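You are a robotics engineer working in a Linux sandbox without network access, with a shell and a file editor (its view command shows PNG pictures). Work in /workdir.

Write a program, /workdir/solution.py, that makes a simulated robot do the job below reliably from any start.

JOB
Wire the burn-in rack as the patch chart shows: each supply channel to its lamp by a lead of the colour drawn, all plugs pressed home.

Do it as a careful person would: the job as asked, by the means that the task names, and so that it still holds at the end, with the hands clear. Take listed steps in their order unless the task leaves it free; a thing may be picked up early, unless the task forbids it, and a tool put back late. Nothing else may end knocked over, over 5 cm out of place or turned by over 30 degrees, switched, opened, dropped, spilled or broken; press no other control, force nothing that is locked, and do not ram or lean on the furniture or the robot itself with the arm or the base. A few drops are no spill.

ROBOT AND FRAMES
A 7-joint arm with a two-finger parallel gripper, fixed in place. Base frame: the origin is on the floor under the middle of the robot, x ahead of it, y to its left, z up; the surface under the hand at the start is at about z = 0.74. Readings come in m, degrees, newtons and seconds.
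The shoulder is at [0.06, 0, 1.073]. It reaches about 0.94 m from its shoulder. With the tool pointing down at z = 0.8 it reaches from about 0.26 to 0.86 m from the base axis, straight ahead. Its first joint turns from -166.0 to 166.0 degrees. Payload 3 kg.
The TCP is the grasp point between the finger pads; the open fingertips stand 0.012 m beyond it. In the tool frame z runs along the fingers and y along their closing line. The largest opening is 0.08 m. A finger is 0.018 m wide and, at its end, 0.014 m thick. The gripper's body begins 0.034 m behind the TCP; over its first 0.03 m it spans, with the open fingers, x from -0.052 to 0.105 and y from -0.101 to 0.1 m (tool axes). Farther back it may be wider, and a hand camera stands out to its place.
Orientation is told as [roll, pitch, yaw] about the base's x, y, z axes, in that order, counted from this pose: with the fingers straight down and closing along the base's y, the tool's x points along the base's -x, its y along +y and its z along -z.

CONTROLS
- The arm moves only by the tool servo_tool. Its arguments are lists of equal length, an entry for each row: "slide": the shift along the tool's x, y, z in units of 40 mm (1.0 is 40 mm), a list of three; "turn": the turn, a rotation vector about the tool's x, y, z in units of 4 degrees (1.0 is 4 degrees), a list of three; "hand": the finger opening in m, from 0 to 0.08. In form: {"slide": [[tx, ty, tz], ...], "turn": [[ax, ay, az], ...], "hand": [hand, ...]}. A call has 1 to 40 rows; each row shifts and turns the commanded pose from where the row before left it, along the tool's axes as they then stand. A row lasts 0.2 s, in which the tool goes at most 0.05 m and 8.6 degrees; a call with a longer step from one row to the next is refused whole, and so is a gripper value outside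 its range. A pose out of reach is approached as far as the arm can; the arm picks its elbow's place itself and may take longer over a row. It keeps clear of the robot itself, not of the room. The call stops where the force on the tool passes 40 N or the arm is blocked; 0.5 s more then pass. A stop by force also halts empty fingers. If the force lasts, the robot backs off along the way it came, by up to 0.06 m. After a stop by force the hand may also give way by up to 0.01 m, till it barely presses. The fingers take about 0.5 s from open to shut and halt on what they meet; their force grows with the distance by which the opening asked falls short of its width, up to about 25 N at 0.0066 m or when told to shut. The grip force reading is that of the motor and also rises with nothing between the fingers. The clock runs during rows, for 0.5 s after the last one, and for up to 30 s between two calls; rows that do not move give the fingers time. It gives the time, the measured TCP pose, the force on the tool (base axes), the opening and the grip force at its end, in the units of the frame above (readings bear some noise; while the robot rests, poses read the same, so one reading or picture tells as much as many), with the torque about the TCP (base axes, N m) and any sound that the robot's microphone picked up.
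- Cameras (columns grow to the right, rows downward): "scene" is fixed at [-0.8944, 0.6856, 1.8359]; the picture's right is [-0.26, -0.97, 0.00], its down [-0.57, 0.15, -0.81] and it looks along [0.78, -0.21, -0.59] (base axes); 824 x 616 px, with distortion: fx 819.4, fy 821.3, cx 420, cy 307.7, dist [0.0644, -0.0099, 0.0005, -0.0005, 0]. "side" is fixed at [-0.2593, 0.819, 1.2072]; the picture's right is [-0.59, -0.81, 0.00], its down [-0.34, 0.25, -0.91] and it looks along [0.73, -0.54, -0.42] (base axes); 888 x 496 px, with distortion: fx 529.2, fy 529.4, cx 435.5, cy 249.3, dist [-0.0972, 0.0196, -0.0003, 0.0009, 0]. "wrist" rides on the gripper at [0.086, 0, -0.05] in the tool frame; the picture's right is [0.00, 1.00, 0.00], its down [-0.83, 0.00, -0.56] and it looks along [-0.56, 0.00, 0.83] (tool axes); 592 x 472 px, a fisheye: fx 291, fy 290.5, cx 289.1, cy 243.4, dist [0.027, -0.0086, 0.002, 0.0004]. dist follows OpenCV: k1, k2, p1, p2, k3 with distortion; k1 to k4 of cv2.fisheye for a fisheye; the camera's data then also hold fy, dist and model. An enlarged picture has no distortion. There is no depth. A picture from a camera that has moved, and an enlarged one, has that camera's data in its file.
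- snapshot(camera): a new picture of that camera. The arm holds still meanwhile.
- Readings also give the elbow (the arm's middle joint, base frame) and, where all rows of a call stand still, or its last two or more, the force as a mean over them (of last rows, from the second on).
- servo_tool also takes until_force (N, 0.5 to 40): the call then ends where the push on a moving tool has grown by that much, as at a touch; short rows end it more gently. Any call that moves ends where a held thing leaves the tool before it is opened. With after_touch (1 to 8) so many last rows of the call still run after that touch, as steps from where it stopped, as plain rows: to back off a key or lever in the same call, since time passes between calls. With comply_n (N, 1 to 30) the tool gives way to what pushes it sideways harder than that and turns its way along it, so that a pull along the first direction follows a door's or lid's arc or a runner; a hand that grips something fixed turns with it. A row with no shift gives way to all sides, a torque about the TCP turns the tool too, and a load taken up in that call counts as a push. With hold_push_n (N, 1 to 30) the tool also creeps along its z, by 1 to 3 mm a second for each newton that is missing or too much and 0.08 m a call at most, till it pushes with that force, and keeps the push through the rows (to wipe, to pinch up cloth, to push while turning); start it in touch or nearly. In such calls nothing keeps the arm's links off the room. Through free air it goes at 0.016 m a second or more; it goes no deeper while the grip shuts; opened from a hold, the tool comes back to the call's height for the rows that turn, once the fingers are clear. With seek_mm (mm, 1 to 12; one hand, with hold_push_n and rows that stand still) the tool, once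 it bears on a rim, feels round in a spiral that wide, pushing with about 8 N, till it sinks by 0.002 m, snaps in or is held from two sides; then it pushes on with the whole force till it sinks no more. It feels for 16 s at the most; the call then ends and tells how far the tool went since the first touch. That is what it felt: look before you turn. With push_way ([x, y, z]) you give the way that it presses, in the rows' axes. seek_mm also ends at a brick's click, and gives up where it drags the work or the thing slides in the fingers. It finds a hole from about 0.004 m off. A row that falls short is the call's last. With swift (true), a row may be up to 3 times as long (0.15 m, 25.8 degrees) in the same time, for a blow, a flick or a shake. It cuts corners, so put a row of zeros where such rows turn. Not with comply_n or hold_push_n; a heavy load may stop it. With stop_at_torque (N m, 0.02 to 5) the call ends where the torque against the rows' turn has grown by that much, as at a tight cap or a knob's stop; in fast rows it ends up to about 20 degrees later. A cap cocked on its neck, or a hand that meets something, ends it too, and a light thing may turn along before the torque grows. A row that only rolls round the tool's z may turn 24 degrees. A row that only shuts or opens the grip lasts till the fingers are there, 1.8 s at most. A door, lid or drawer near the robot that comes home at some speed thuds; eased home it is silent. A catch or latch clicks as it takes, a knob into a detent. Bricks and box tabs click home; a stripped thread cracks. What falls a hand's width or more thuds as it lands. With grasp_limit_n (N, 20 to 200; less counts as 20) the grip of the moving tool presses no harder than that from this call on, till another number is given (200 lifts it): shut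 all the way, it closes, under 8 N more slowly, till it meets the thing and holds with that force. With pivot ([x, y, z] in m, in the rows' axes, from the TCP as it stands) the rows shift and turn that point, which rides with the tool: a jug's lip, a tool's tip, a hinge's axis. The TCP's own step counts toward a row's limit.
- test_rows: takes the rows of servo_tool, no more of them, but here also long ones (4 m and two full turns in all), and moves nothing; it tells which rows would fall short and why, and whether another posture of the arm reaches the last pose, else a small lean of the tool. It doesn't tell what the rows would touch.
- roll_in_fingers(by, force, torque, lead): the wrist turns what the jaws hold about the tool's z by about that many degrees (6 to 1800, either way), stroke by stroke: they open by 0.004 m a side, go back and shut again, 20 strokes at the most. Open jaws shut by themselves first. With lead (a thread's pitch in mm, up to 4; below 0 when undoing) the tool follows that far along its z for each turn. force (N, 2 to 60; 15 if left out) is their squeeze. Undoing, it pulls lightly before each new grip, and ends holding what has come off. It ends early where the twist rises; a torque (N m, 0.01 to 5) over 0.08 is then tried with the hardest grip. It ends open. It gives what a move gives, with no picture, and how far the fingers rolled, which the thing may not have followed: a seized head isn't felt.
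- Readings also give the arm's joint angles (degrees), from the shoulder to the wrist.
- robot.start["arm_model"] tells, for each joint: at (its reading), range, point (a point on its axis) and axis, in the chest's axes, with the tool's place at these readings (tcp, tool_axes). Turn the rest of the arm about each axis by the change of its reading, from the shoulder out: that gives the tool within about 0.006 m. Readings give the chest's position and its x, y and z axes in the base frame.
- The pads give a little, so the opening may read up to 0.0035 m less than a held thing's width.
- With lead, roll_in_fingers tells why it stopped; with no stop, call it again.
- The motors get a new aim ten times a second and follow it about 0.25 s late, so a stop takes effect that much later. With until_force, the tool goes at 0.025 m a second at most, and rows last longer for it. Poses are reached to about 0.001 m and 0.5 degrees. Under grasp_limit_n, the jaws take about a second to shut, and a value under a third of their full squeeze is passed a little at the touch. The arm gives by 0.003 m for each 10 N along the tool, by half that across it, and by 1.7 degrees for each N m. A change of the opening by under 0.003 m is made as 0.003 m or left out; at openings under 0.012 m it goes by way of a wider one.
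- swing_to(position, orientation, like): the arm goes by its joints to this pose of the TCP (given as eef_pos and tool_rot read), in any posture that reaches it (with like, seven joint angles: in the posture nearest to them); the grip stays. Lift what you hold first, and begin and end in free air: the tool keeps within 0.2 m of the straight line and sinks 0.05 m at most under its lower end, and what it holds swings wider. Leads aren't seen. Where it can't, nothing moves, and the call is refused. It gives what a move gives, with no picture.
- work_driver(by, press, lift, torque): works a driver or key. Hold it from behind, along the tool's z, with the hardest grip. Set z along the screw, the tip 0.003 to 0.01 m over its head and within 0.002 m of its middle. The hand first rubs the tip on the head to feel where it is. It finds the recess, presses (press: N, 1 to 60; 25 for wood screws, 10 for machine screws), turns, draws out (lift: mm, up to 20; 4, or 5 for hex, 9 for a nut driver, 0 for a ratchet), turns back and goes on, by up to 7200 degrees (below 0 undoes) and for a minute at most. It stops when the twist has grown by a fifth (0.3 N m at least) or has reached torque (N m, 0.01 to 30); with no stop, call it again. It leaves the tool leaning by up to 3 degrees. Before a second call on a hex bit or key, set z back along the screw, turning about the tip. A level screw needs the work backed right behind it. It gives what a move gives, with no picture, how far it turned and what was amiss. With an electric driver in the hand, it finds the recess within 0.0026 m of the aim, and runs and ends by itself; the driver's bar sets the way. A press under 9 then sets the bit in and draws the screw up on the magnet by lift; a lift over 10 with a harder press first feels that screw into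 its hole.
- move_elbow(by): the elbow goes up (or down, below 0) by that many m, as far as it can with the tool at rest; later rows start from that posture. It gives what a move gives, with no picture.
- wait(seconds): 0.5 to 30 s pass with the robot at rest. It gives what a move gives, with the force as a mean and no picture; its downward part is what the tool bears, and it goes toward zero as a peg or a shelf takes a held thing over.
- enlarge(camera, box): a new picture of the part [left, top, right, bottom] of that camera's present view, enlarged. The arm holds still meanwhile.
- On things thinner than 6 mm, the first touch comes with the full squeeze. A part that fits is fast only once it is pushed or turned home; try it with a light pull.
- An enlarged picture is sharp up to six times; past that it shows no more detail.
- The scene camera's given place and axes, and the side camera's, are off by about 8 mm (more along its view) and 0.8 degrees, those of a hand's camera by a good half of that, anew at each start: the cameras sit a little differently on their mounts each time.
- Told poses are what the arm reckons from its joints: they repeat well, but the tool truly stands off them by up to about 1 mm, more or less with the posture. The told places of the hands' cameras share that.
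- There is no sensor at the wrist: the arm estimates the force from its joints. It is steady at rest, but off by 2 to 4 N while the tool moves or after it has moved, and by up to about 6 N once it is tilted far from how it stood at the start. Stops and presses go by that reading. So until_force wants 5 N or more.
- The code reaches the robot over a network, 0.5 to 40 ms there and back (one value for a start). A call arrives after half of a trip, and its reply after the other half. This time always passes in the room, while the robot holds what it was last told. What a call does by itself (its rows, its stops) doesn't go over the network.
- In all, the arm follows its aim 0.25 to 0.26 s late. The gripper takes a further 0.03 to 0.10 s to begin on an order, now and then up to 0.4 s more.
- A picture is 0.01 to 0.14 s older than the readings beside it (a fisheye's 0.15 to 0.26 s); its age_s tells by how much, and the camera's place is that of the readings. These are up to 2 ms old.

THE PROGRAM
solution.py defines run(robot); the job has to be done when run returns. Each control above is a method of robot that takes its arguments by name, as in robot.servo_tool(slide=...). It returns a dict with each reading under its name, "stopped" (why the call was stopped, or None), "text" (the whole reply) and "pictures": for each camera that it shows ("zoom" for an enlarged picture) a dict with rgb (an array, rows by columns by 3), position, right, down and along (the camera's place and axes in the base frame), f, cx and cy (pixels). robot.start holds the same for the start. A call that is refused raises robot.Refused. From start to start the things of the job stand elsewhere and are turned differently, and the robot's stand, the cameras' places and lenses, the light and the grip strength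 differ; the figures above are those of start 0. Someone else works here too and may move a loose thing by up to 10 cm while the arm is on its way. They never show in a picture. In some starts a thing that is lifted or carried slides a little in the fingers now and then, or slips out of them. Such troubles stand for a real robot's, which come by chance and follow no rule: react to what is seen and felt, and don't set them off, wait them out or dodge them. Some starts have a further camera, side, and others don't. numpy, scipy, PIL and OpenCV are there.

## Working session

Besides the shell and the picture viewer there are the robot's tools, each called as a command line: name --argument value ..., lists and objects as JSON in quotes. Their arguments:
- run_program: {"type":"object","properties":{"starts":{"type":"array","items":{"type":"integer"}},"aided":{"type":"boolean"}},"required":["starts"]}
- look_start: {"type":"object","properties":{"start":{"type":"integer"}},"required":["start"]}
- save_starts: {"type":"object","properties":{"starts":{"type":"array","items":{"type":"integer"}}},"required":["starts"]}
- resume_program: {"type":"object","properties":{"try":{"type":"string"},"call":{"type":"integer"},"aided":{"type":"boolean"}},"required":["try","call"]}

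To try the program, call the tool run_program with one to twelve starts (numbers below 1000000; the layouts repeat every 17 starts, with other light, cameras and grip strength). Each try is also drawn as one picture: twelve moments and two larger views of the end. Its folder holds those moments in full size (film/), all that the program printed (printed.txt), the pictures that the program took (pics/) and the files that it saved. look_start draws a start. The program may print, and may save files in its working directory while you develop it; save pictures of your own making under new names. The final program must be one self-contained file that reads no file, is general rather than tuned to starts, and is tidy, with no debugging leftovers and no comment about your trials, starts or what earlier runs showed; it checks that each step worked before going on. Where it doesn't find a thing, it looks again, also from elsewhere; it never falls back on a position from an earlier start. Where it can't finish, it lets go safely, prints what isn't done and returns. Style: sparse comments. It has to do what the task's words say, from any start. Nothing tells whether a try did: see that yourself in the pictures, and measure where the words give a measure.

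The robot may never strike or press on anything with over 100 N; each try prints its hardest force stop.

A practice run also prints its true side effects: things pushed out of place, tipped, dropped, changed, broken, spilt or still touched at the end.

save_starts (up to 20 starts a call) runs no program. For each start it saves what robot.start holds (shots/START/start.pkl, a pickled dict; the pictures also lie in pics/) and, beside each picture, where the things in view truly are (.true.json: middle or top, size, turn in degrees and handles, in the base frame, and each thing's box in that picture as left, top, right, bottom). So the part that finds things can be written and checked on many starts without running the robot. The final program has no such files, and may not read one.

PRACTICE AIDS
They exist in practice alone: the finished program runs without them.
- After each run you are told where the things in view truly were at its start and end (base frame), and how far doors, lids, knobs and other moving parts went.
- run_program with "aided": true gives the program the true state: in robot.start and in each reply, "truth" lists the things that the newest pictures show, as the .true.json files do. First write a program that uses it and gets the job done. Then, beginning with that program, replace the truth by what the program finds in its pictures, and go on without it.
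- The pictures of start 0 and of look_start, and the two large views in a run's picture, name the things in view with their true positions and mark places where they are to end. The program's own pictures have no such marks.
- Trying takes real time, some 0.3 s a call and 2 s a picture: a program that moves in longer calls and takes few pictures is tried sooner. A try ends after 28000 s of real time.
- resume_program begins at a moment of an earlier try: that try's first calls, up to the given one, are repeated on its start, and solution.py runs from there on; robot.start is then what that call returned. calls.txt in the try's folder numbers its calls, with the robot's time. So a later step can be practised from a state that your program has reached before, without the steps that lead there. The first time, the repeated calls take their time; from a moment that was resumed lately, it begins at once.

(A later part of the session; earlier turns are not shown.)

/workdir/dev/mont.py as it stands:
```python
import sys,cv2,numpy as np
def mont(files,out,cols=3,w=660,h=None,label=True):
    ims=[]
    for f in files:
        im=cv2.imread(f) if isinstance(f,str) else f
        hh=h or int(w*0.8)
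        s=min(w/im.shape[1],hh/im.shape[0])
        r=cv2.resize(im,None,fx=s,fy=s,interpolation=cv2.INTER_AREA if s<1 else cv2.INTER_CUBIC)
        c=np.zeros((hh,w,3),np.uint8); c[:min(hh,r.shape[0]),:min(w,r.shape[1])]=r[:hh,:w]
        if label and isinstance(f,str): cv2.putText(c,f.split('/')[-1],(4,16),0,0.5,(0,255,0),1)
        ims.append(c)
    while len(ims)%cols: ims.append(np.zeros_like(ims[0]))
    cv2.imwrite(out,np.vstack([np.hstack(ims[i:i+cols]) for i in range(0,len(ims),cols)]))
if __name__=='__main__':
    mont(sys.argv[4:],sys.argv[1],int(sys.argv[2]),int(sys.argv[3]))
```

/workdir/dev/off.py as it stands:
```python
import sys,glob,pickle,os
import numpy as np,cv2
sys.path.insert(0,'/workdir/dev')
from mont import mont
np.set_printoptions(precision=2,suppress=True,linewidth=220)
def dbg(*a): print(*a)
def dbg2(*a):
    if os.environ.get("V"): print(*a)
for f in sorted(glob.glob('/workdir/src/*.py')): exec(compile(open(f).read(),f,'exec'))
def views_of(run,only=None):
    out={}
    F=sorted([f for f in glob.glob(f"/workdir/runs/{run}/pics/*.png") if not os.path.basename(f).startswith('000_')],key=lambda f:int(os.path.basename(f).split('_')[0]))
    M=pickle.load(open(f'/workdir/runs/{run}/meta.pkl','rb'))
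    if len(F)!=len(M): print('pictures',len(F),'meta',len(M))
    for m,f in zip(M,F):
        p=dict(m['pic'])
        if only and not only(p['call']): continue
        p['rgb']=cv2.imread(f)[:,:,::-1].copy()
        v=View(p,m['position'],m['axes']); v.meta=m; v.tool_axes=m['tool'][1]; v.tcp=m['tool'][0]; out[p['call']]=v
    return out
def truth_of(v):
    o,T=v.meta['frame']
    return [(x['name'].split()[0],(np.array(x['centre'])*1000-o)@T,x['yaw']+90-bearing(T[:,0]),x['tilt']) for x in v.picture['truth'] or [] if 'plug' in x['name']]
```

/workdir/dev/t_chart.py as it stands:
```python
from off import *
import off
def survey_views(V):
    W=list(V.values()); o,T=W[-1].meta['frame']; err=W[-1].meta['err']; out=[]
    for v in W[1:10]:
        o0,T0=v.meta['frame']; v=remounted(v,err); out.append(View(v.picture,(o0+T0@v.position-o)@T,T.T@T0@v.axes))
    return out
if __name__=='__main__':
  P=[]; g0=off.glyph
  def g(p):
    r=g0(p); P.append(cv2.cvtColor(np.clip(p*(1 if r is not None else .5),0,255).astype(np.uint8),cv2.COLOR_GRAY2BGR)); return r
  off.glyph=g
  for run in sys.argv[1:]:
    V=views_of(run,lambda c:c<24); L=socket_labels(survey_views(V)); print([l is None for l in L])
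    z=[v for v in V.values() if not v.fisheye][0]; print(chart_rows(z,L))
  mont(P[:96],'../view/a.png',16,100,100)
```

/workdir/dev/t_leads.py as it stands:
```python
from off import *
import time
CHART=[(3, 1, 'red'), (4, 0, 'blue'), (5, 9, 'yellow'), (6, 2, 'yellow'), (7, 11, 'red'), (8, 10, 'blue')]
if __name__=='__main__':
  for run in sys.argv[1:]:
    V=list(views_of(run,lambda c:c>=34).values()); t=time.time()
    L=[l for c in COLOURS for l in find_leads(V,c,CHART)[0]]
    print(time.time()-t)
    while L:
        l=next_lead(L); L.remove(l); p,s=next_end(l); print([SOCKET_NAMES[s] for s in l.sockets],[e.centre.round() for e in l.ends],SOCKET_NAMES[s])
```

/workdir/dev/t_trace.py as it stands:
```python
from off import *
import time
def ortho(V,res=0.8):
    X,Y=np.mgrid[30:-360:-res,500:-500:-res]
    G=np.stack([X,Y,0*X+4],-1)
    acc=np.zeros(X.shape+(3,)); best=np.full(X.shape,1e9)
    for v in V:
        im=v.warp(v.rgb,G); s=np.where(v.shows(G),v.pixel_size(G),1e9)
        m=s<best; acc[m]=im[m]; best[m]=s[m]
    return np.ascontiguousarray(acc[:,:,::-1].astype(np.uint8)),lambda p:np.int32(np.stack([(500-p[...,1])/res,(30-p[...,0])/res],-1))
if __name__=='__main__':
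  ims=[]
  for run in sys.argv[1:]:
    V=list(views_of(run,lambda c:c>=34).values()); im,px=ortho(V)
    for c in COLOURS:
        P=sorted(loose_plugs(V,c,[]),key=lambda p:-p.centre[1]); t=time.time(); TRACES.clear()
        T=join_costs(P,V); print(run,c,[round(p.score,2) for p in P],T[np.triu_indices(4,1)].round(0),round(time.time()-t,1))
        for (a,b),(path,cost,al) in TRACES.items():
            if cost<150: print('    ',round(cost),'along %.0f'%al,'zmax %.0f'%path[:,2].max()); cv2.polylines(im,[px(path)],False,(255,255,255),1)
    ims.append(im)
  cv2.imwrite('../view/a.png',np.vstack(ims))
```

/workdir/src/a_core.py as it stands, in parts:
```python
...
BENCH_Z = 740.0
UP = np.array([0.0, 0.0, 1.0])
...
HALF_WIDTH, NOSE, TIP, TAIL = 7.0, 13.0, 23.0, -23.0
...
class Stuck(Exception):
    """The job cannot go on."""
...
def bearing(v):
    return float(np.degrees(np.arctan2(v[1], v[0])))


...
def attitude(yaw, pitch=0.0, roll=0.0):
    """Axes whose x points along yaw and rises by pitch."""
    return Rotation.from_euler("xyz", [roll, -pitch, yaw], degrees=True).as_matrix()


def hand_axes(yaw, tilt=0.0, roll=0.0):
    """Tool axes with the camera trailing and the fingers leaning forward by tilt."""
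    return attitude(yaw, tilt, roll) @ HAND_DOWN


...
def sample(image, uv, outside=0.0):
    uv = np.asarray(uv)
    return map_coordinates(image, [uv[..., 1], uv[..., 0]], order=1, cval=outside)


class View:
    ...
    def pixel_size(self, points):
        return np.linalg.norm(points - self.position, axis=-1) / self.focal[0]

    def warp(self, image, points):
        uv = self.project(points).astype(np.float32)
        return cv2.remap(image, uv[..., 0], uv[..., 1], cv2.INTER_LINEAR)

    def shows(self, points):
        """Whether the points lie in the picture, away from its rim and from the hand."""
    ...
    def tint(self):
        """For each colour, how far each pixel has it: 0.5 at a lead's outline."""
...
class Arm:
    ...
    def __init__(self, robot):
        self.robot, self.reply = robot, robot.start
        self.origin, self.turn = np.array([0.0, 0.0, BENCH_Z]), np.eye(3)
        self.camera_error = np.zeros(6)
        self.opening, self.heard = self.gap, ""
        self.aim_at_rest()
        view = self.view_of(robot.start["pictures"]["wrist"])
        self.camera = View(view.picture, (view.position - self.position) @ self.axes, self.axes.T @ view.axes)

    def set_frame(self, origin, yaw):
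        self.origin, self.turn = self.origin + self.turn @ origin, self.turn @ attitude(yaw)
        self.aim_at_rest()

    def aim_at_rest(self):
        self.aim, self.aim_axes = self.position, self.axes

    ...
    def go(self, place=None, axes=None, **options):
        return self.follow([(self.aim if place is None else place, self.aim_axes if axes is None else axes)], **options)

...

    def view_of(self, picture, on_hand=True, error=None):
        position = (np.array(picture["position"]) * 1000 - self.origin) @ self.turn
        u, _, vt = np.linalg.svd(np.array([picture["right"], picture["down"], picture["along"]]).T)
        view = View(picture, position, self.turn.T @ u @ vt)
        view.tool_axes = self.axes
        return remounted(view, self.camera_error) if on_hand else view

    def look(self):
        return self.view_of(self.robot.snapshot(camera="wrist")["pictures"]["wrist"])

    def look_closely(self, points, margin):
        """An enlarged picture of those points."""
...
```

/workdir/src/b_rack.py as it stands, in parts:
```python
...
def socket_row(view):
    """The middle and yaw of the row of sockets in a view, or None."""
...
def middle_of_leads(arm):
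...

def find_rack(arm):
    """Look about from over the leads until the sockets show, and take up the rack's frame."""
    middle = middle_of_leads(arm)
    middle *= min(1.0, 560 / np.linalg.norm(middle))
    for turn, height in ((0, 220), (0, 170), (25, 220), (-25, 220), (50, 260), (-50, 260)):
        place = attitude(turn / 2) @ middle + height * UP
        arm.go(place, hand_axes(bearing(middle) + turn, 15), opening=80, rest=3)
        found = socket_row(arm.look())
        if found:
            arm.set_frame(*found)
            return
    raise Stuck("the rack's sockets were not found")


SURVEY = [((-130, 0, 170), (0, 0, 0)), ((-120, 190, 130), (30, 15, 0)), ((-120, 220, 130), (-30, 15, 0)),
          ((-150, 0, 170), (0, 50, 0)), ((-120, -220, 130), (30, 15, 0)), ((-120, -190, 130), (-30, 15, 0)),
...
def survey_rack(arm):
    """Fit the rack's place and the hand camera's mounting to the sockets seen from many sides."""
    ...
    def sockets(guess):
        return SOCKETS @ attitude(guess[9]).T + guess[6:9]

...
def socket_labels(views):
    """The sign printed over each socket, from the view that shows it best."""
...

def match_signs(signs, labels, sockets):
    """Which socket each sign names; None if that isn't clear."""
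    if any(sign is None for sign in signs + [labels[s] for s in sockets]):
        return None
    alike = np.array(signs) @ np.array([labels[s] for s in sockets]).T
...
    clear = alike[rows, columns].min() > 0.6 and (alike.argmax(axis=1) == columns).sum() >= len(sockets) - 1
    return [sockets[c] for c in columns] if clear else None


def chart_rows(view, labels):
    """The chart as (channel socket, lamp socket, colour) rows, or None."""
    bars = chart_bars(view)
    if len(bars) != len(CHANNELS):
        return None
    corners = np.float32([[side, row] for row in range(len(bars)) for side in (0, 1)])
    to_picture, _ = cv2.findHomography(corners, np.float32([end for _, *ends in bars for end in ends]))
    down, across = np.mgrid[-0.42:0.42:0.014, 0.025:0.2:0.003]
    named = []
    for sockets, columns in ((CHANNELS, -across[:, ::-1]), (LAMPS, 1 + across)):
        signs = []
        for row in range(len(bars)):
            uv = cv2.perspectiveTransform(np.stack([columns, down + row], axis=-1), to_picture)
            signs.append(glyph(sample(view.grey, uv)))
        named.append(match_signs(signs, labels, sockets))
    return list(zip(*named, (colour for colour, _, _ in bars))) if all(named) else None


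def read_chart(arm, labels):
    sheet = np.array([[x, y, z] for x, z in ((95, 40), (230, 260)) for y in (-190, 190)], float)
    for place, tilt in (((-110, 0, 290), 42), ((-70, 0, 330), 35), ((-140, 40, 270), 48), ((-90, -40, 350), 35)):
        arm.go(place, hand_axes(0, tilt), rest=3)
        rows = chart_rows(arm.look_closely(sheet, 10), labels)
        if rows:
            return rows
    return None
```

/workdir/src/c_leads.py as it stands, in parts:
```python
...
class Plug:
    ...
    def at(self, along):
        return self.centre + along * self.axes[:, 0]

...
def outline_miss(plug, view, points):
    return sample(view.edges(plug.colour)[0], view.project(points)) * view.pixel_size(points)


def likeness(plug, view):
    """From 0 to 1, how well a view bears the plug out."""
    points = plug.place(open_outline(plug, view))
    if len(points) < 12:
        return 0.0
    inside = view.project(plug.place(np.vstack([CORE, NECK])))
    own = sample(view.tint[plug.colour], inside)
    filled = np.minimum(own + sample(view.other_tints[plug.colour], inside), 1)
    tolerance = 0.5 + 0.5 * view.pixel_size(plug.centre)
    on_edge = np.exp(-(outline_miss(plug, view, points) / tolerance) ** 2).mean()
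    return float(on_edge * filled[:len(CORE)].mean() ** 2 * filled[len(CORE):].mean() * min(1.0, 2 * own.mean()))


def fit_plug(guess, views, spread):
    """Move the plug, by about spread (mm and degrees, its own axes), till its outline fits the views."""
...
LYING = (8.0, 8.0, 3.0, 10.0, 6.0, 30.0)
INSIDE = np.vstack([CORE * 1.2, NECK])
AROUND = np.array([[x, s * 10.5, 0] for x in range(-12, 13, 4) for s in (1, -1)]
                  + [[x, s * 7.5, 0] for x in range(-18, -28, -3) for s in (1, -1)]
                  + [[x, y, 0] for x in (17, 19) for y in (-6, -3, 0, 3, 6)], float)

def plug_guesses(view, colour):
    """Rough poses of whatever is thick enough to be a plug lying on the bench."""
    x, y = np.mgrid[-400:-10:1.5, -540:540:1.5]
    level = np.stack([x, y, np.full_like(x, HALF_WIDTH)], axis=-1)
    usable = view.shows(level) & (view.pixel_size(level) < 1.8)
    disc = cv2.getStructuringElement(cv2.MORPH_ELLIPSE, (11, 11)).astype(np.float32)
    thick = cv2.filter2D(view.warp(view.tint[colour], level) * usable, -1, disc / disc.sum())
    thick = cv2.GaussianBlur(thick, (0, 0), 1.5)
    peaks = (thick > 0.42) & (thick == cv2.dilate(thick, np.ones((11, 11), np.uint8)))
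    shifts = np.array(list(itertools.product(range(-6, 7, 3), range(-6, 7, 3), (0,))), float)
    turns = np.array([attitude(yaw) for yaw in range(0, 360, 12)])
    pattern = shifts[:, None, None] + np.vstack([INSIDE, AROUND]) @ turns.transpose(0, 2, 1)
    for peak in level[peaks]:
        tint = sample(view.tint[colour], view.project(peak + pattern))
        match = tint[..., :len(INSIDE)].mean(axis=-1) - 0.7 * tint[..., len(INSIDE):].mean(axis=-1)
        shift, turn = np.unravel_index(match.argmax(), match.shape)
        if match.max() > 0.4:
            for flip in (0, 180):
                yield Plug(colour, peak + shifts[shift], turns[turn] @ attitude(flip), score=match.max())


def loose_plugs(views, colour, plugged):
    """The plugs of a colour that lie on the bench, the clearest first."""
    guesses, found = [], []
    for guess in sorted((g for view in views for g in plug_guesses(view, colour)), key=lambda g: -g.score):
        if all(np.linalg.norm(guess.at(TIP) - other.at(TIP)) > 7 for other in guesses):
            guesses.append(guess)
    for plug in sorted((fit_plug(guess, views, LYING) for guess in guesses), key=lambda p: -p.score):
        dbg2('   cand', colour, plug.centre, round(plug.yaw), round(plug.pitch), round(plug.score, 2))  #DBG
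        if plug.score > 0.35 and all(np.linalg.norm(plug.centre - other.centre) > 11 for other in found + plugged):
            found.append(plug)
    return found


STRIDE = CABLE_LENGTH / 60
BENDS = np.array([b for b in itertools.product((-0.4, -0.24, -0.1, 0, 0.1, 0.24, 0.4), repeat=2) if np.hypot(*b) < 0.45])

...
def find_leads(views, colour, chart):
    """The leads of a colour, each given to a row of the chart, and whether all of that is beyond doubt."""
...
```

View /workdir/view/a.png

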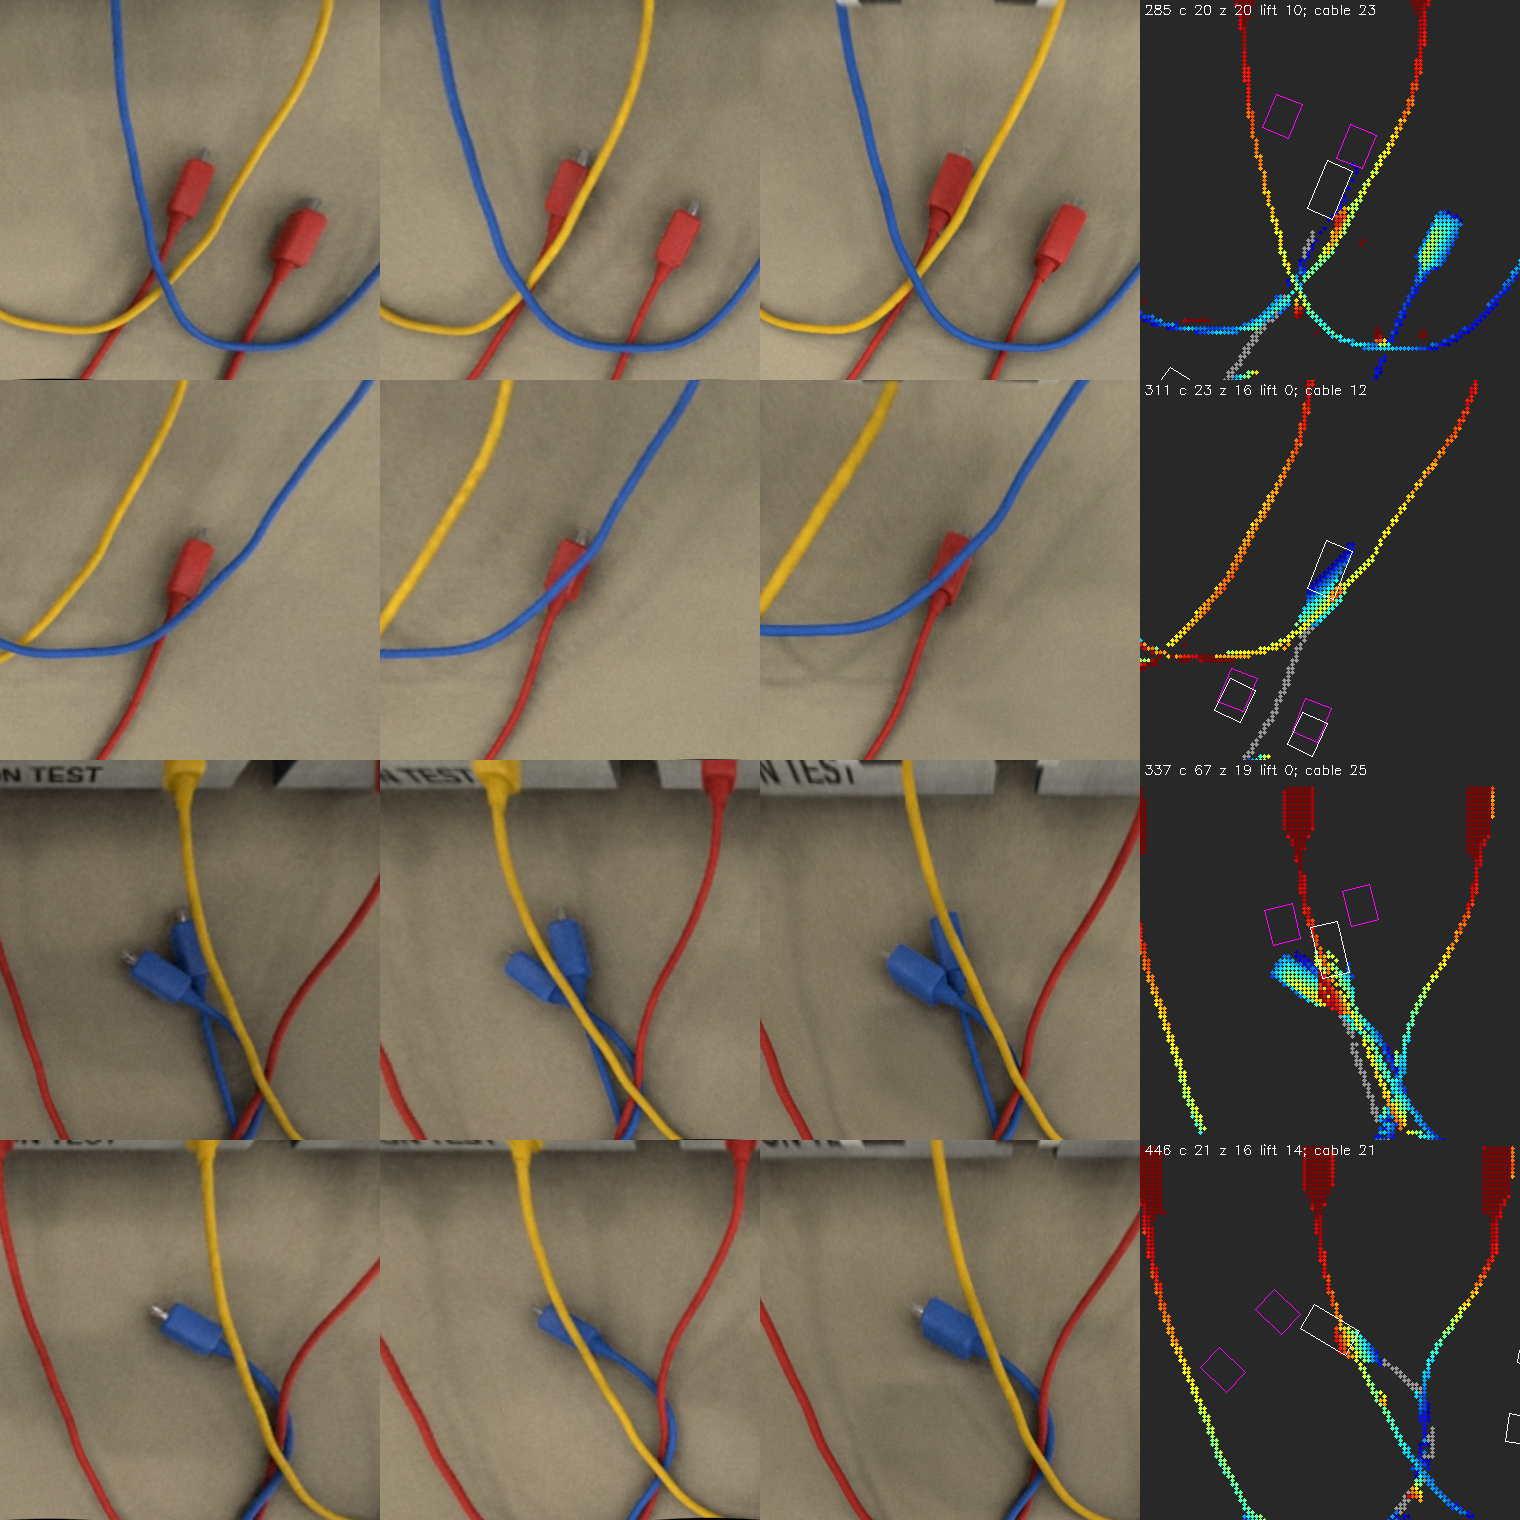

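```bash
cd /workdir; grep -B5 -A4 'depth 1.1' runs/007_start10/log.txt | cut -c1-220;  grep -B3 -A4 'depth 4.0 F \[-0.07' runs/007_start1/log.txt | cut -c1-220; cd dev; python t_chart.py 007_start0
```

```text
  #299 t=524/900 to [-37.9  63.   72. ] err [0.1 0.6 0.3] yaw 0 F [-0. -0. -0.] gap 12.9  
  #300 t=526/903 to [-37.9  63.   54. ] err [ 0.8  0.6 -0.6] yaw -0 F [ 2. -2.  1.] gap 12.9  
   held [ 0.13  0.   12.38] -> [-1.32  0.98 12.28] pitch -0.0 -> -0.2 [0.9] TRUTH off [-0.3  1.1  0.4] yaw -1 tilt 89
  #302 t=527/908 to [-30.3  63.   53.6] err [-0.2  0.2  0.5] yaw -0 F [0. 2. 2.] gap 12.9  
  #303 t=529/913 to [-21.3  63.   53.6] err [-4.9 -0.8  0.1] yaw -0 F [-1. -4.  0.] gap 12.9  FAILED stopped in row 5: the force on the tool changed by as much as was asked; the commanded pose now lies on the row's line,
   depth 1.1 F [-1.2  -3.75  0.2 ]
  #304 t=532/920 to [-11.8  63.   53.6] err [-5.1 -1.2  0.4] yaw 0 F [-20.  -5.   7.] gap 12.9 snap 
  #305 t=533/921 to [-16.   63.   53.6] err [-1.  -1.2  0.3] yaw 0 F [-5. -4.  4.] gap 12.9  
  OUTCOME home
  #306 t=535/923 to [-16.   63.   53.6] err [-1.  -1.2  0.3] yaw 0 F [-0.  0.  1.] gap 21.0  
  #134 t=228/398 to [-28.4 280.   50.5] err [-0.6 -0.2  0.5] yaw -0 F [ 0. -1.  1.] gap 13.1  
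  #135 t=229/401 to [-28.4 280.   50.5] err [-0.3  0.2  0. ] yaw -0 F [ 1. -1.  1.] gap 13.1  
  #136 t=231/406 to [-19.4 280.   50.5] err [-2.1  0.2  1. ] yaw -0 F [-0. -0.  1.] gap 13.1  FAILED stopped in row 6: the force on the tool changed by as much as was asked; the commanded pose now lies on the row's line,
   depth 4.0 F [-0.07 -0.21  1.3 ]
  #137 t=233/412 to [ -9.9 280.   50.5] err [-5.6  0.2  1. ] yaw -0 F [-18.  -3.   7.] gap 13.1 snap 
  #138 t=234/414 to [-13.7 280.   50.5] err [-1.8  0.3  0.9] yaw -0 F [-5. -3.  4.] gap 13.1  
  OUTCOME home
  #139 t=236/416 to [-13.7 280.   50.5] err [-1.8  0.3  1. ] yaw -0 F [ 1. -1.  1.] gap 21.2  
[False, False, False, False, False, False, False, False, False, False, False, False]
signs [0.98 1.   0.93 0.95 1.   0.98] [0.63 0.01 0.68 0.59 0.68 0.68]
None
```

View /workdir/view/a.png

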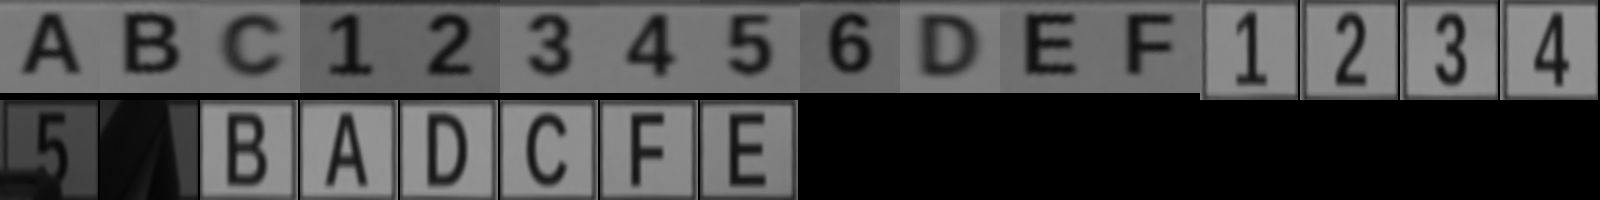

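```bash
cd /workdir/dev; python mont.py ../view/a.png 4 450 $(ls ../runs/007_start0/pics/*zoom.png | head -4) $(ls ../runs/006_start*/pics/*zoom.png); python - <<'E'
from mont import *
mont([f'../shots/{s}/pics/000_wrist.png' for s in range(17)],'../view/b.png',6,300,240)
E
```

```text
(no output)
```

View /workdir/view/a.png

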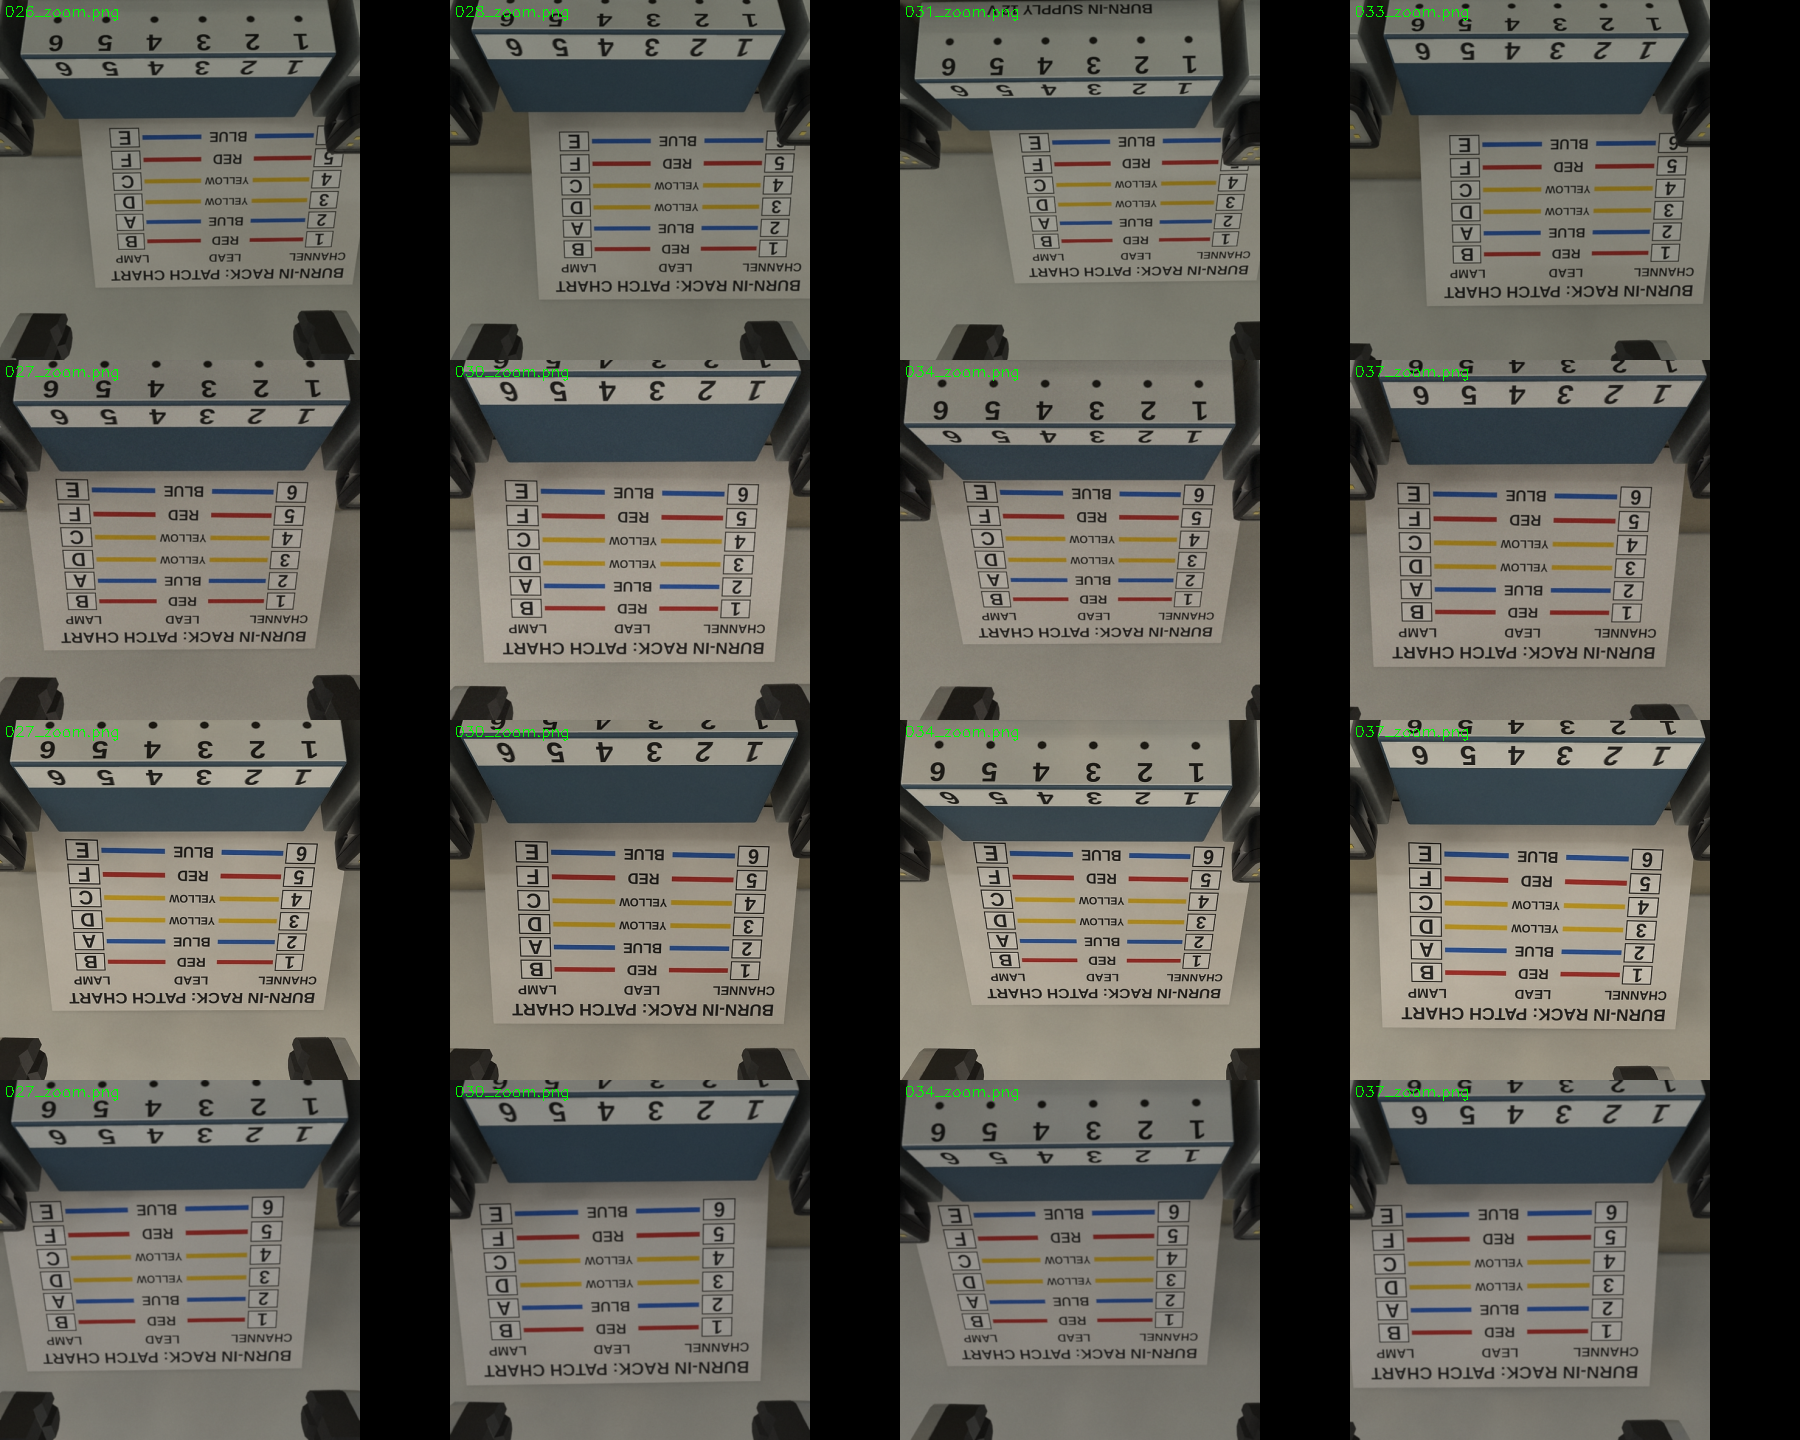

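View /workdir/view/b.png

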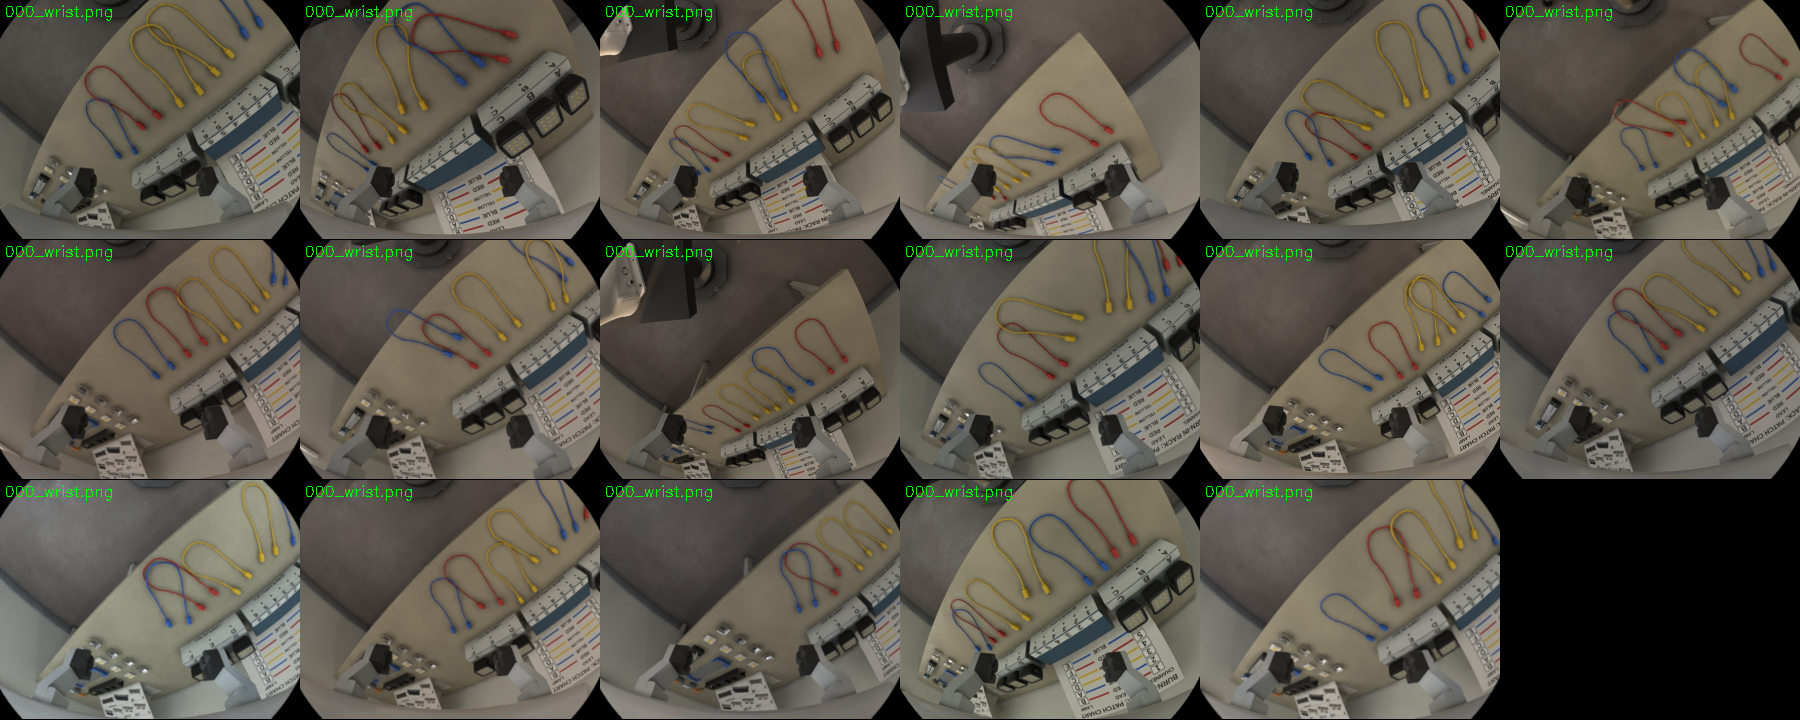

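```bash
cd /workdir; python - <<'E'
s=open('src/a_core.py').read()
s=s.replace('''        self.origin, self.turn = np.array([0.0, 0.0, BENCH_Z]), np.eye(3)
        self.camera_error = np.zeros(6)
        self.opening, self.heard = self.gap, ""
        self.aim_at_rest()
''','''        self.camera_error = np.zeros(6)
        self.opening, self.heard = self.gap, ""
        self.use_base_frame()
''')
s=s.replace('''    def set_frame(self, origin, yaw):
''','''    def use_base_frame(self):
        self.origin, self.turn = np.array([0.0, 0.0, BENCH_Z]), np.eye(3)
        self.aim_at_rest()

    def shift_frame(self, origin, yaw):
''')
s=s.replace("def view_of(self, picture, on_hand=True, error=None):","def view_of(self, picture, on_hand=True):")
open('src/a_core.py','w').write(s)

s=open('src/b_rack.py').read()
i,j=s.index("def find_rack"),s.index("SURVEY =")
s=s[:i]+s[j:]
s=s.replace("arm.set_frame(","arm.shift_frame(")
i,j=s.index("def match_signs"),s.index("def chart_rows")
s=s[:i]+'''def match_signs(signs, labels, sockets):
    """Which socket each sign names; None if that isn't clear. One may follow from the others."""
    alike = np.array([[0.0 if sign is None or labels[s] is None else sign @ labels[s] for s in sockets]
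                      for sign in signs])
    rows, columns = linear_sum_assignment(-alike)
    dbg("signs", np.round(alike[rows, columns], 2), np.round(np.sort(alike, axis=1)[:, -2], 2))  #DBG
    sure = (alike[rows, columns] > 0.75) & (alike.argmax(axis=1) == columns)
    return [sockets[c] for c in columns] if sure.sum() >= len(sockets) - 1 else None


'''+s[j:]
i=s.index("def read_chart")
s=s[:i]+'''def read_chart(arm, labels):
    sheet = np.array([[x, y, z] for x, z in ((110, 40), (230, 260)) for y in (-235, 235)], float)
    for place, tilt in (((0, 0, 360), 24), ((-70, 0, 330), 35), ((-20, -90, 360), 28), ((-20, 90, 360), 28)):
        arm.go(place, hand_axes(0, tilt), rest=3)
        rows = chart_rows(arm.look_closely(sheet, 5), labels)
        if rows:
            return rows
    return None


def find_rack(arm):
    """Look about from over the leads till the rack is found; take up its frame and return its chart."""
    middle = middle_of_leads(arm)
    middle *= min(1.0, 560 / np.linalg.norm(middle))
    for turn, height in ((0, 220), (0, 170), (25, 220), (-25, 220), (50, 260), (-50, 260)):
        arm.use_base_frame()
        arm.go(attitude(turn / 2) @ middle + height * UP, hand_axes(bearing(middle) + turn, 15), opening=80, rest=3)
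        row = socket_row(arm.look())
        if row:
            arm.shift_frame(*row)
            views = survey_rack(arm)
            chart = views and read_chart(arm, socket_labels(views))
            if chart:
                return chart
    raise Stuck("the rack or its chart could not be made out")


'''
open('src/b_rack.py','w').write(s)

s=open('src/c_leads.py').read()
i,j=s.index("def plug_guesses"),s.index("STRIDE =")
s=s[:i]+'''def plug_guesses(view, colour):
    """Rough poses of whatever is thick enough to be a plug lying on the bench."""
    x, y = np.mgrid[-400:-10:1.5, -540:540:1.5]
    level = np.stack([x, y, np.full_like(x, HALF_WIDTH)], axis=-1)
    usable = view.shows(level) & (view.pixel_size(level) < 1.7)
    own, other = (view.warp(tint[colour], level) * usable for tint in (view.tint, view.other_tints))
    disc = cv2.getStructuringElement(cv2.MORPH_ELLIPSE, (9, 9)).astype(np.float32)
    own_share, other_share = (cv2.filter2D(image, -1, disc / disc.sum()) for image in (own, other))
    rows, columns = 2 * np.array(np.nonzero(((own_share > 0.35) & (own_share + other_share > 0.7))[::2, ::2]))
    turns = np.array([attitude(yaw) for yaw in range(0, 360, 10)])
    pattern = (np.vstack([INSIDE, AROUND]) @ turns.transpose(0, 2, 1))[..., 1::-1] / 1.5
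    uv = np.column_stack([columns, rows])[:, None, None] + pattern
    inside = sample(np.minimum(own + 0.6 * other, 1), uv[..., :len(INSIDE), :]).mean(axis=-1)
    match = inside - 0.5 * sample(own, uv[..., len(INSIDE):, :]).mean(axis=-1)
    return [Plug(colour, level[rows[i], columns[i]], turns[k], score=match[i, k] + 0.1 / view.pixel_size(level[rows[i], columns[i]]))
            for i, k in zip(*np.nonzero(match > 0.6))]


def loose_plugs(views, colour, plugged):
    """The plugs of a colour that lie on the bench, the clearest first."""
    guesses, found = sorted((g for view in views for g in plug_guesses(view, colour)), key=lambda g: -g.score), []
    for _ in range(16):
        if guesses:
            found.append(fit_plug(guesses[0], views, LYING))
            dbg2('   cand', colour, guesses[0].centre, round(guesses[0].yaw), round(guesses[0].score, 2), found[-1].centre, round(found[-1].yaw), round(found[-1].pitch), round(found[-1].score, 2))  #DBG
            tip, good = guesses[0].at(TIP), found[-1].score > 0.7
            guesses = [g for g in guesses if np.linalg.norm(g.at(TIP) - tip) > 9
                       and not (good and np.linalg.norm(g.centre - found[-1].centre) < 11)]
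    kept = []
    for plug in sorted(found, key=lambda p: -p.score):
        if plug.score > 0.4 and all(np.linalg.norm(plug.centre - other.centre) > 11 for other in kept + plugged):
            kept.append(plug)
    return kept


'''+s[j:]
s=s.replace('''    on_edge = np.exp(-(outline_miss(plug, view, points) / tolerance) ** 2).mean()
''','''    miss = outline_miss(plug, view, points)
    on_edge = np.maximum(np.exp(-(miss / tolerance) ** 2), 0.25 * (miss < 0)).mean()
''')
open('src/c_leads.py','w').write(s)
E
cd dev; cat > t_stock.py <<'E'
# t_stock.py RUN CALL... : redo stock-taking offline
from off import *
from t_trace import ortho
from t_leads import CHART
import time
def stock_views(run,call):
    V=views_of(run,lambda c:call-14<c<=call); C=sorted(V)
    n=7 if V[C[-1]].tcp[2]<250 else 3
    return [V[c] for c in C[-n:]]
if __name__=='__main__':
  ims=[]
  for a in sys.argv[1:]:
    if 'start' in a: run=a; continue
    V=stock_views(run,int(a)); im,px=ortho(V,1.1); im=np.clip(im*1.3,0,255).astype(np.uint8); t=time.time(); print(run,a)
    for c in os.environ.get('C','red,yellow,blue').split(','):
        for l in find_leads(V,c,CHART)[0]:
            cv2.polylines(im,[px(l.path)],False,(255,255,255),1)
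        for p in loose_plugs(V,c,[]) if os.environ.get('P') else []: cv2.polylines(im,[px(p.place(np.array([[23,0,0],[13,-7,0],[-13,-7,0],[-13,7,0],[13,7,0]])))],True,(255,255,255))
    print('%.1fs'%(time.time()-t)); cv2.putText(im,a,(4,350),0,0.5,(255,255,255)); ims.append(im)
  mont(ims,'../view/a.png',2,910,355)
E
P=1 python t_stock.py 007_start1 106 120 147 161 187 201 367 381 426 467
```

```text
007_start1 106
   red ['1-0.8 0.88', '-93,338,7/37 0.88', '-124,-148,6/-21 0.88', '-148,-203,6/-25 0.85'] [46, 616, 617]
   yellow ['3-0.9 0.86', 'D-0.7 0.79', '-107,72,7/-21 0.84', '-142,24,7/-35 0.82'] [37, 607, 608]
   blue ['-91,-315,6/0 0.87', '-90,-253,7/-1 0.85', '-85,178,7/12 0.74', '-98,195,8/50 0.67'] [75, 619, 619]
10.1s
007_start1 120
   red ['1-0.3 0.80', '-148,-203,7/-25 0.87', '-93,338,7/37 0.87', '-124,-148,7/-21 0.85'] [38, 616, 617]
   yellow ['3-0.4 0.87', 'D-0.3 0.81', '-107,72,7/-22 0.83', '-142,24,7/-35 0.83'] [25, 607, 608]
   blue ['-90,-253,7/-1 0.89', '-91,-315,7/-1 0.89', '-85,178,7/12 0.73', '-97,195,8/50 0.69'] [66, 619, 619]
20.8s
007_start1 147
   red ['B-0.5 0.86', '1-0.5 0.85', '-124,-149,7/-22 0.86', '-148,-203,7/-25 0.83'] [33, 616, 616]
   yellow ['3-0.7 0.83', 'D-0.4 0.77', '-107,72,7/-21 0.83', '-142,24,7/-35 0.82'] [38, 607, 608]
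   blue ['-91,-315,7/-1 0.85', '-90,-253,7/-1 0.85', '-84,178,7/13 0.75', '-98,194,8/53 0.68'] [75, 619, 619]
10.1s
007_start1 161
   red ['B-0.1 0.88', '1-0.4 0.80', '-148,-203,7/-25 0.84', '-124,-148,7/-21 0.82'] [21, 616, 616]
   yellow ['3-0.5 0.85', 'D-0.1 0.79', '-107,72,7/-22 0.84', '-142,24,7/-35 0.83'] [24, 607, 608]
   blue ['-90,-253,7/-1 0.87', '-91,-314,7/0 0.87', '-84,178,7/13 0.73', '-98,195,8/53 0.68'] [65, 619, 619]
19.9s
007_start1 187
   red ['B-0.6 0.85', '1-0.7 0.87', '-124,-149,6/-21 0.86', '-148,-203,6/-25 0.85'] [28, 616, 616]
   yellow ['3-0.8 0.85', '4-0.6 0.86', 'D-0.8 0.79', '-105,73,7/-29 0.85'] [15, 32, 290]
   blue ['-91,-315,6/-1 0.86', '-90,-253,6/-1 0.84', '-84,178,7/13 0.74', '-98,194,8/53 0.67'] [75, 619, 619]
7.8s
007_start1 201
   red ['B-0.1 0.89', '1-0.3 0.82', '-124,-148,7/-21 0.87', '-148,-203,7/-25 0.87'] [22, 616, 616]
   yellow ['3-0.5 0.89', '4-0.5 0.84', 'D-0.5 0.78', '-105,73,7/-29 0.83'] [9, 26, 283]
   blue ['-90,-253,7/-1 0.89', '-91,-315,7/0 0.88', '-84,178,7/13 0.74', '-98,194,8/54 0.70'] [63, 619, 619]
16.6s
007_start1 367
   red ['B-0.4 0.87', '1-0.8 0.87', '5-0.8 0.88', 'F-0.5 0.88'] [23, 616, 616]
   yellow ['C-1.1 0.81', '3-1.1 0.85', '4-0.9 0.83', 'D-1.0 0.82'] [10, 327, 343]
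   blue ['6-0.3 0.86', 'E-0.3 0.84', '-122,129,8/46 0.76'] [10, 305, 309]
8.5s
007_start1 381
   red ['B-0.3 0.89', '1-0.5 0.81', '5+0.3 0.91', 'F-0.3 0.86'] [16, 616, 616]
   yellow ['C-0.7 0.77', '3-0.6 0.87', '4-0.7 0.83', 'D-0.3 0.74'] [0, 34, 342]
   blue ['6+0.4 0.79', 'E-0.0 0.85', '-122,129,8/46 0.79', '-96,188,7/55 0.48'] [306, 615, 615]
15.7s
007_start1 426
   red ['B-0.4 0.87', '1-0.6 0.86', '5-0.3 0.86', 'F-0.2 0.88'] [21, 616, 616]
   yellow ['C-0.8 0.83', '3-0.5 0.83', '4-0.6 0.83', 'D-0.7 0.78'] [10, 45, 345]
   blue ['2-0.2 0.85', '6-0.1 0.85', 'E+0.2 0.84'] [10, 303, 307]
8.3s
007_start1 467
   red ['B-0.7 0.86', '1-0.7 0.83', '5-0.5 0.87', 'F-0.4 0.86'] [294, 616, 616]
   yellow ['C-1.3 0.80', '3-0.8 0.84', '4-0.8 0.83', 'D-1.0 0.79'] [7, 42, 345]
   blue ['A-0.3 0.77', '2-0.5 0.83', '6-0.5 0.84', 'E-0.2 0.86'] [37, 616, 616]
8.8s
```

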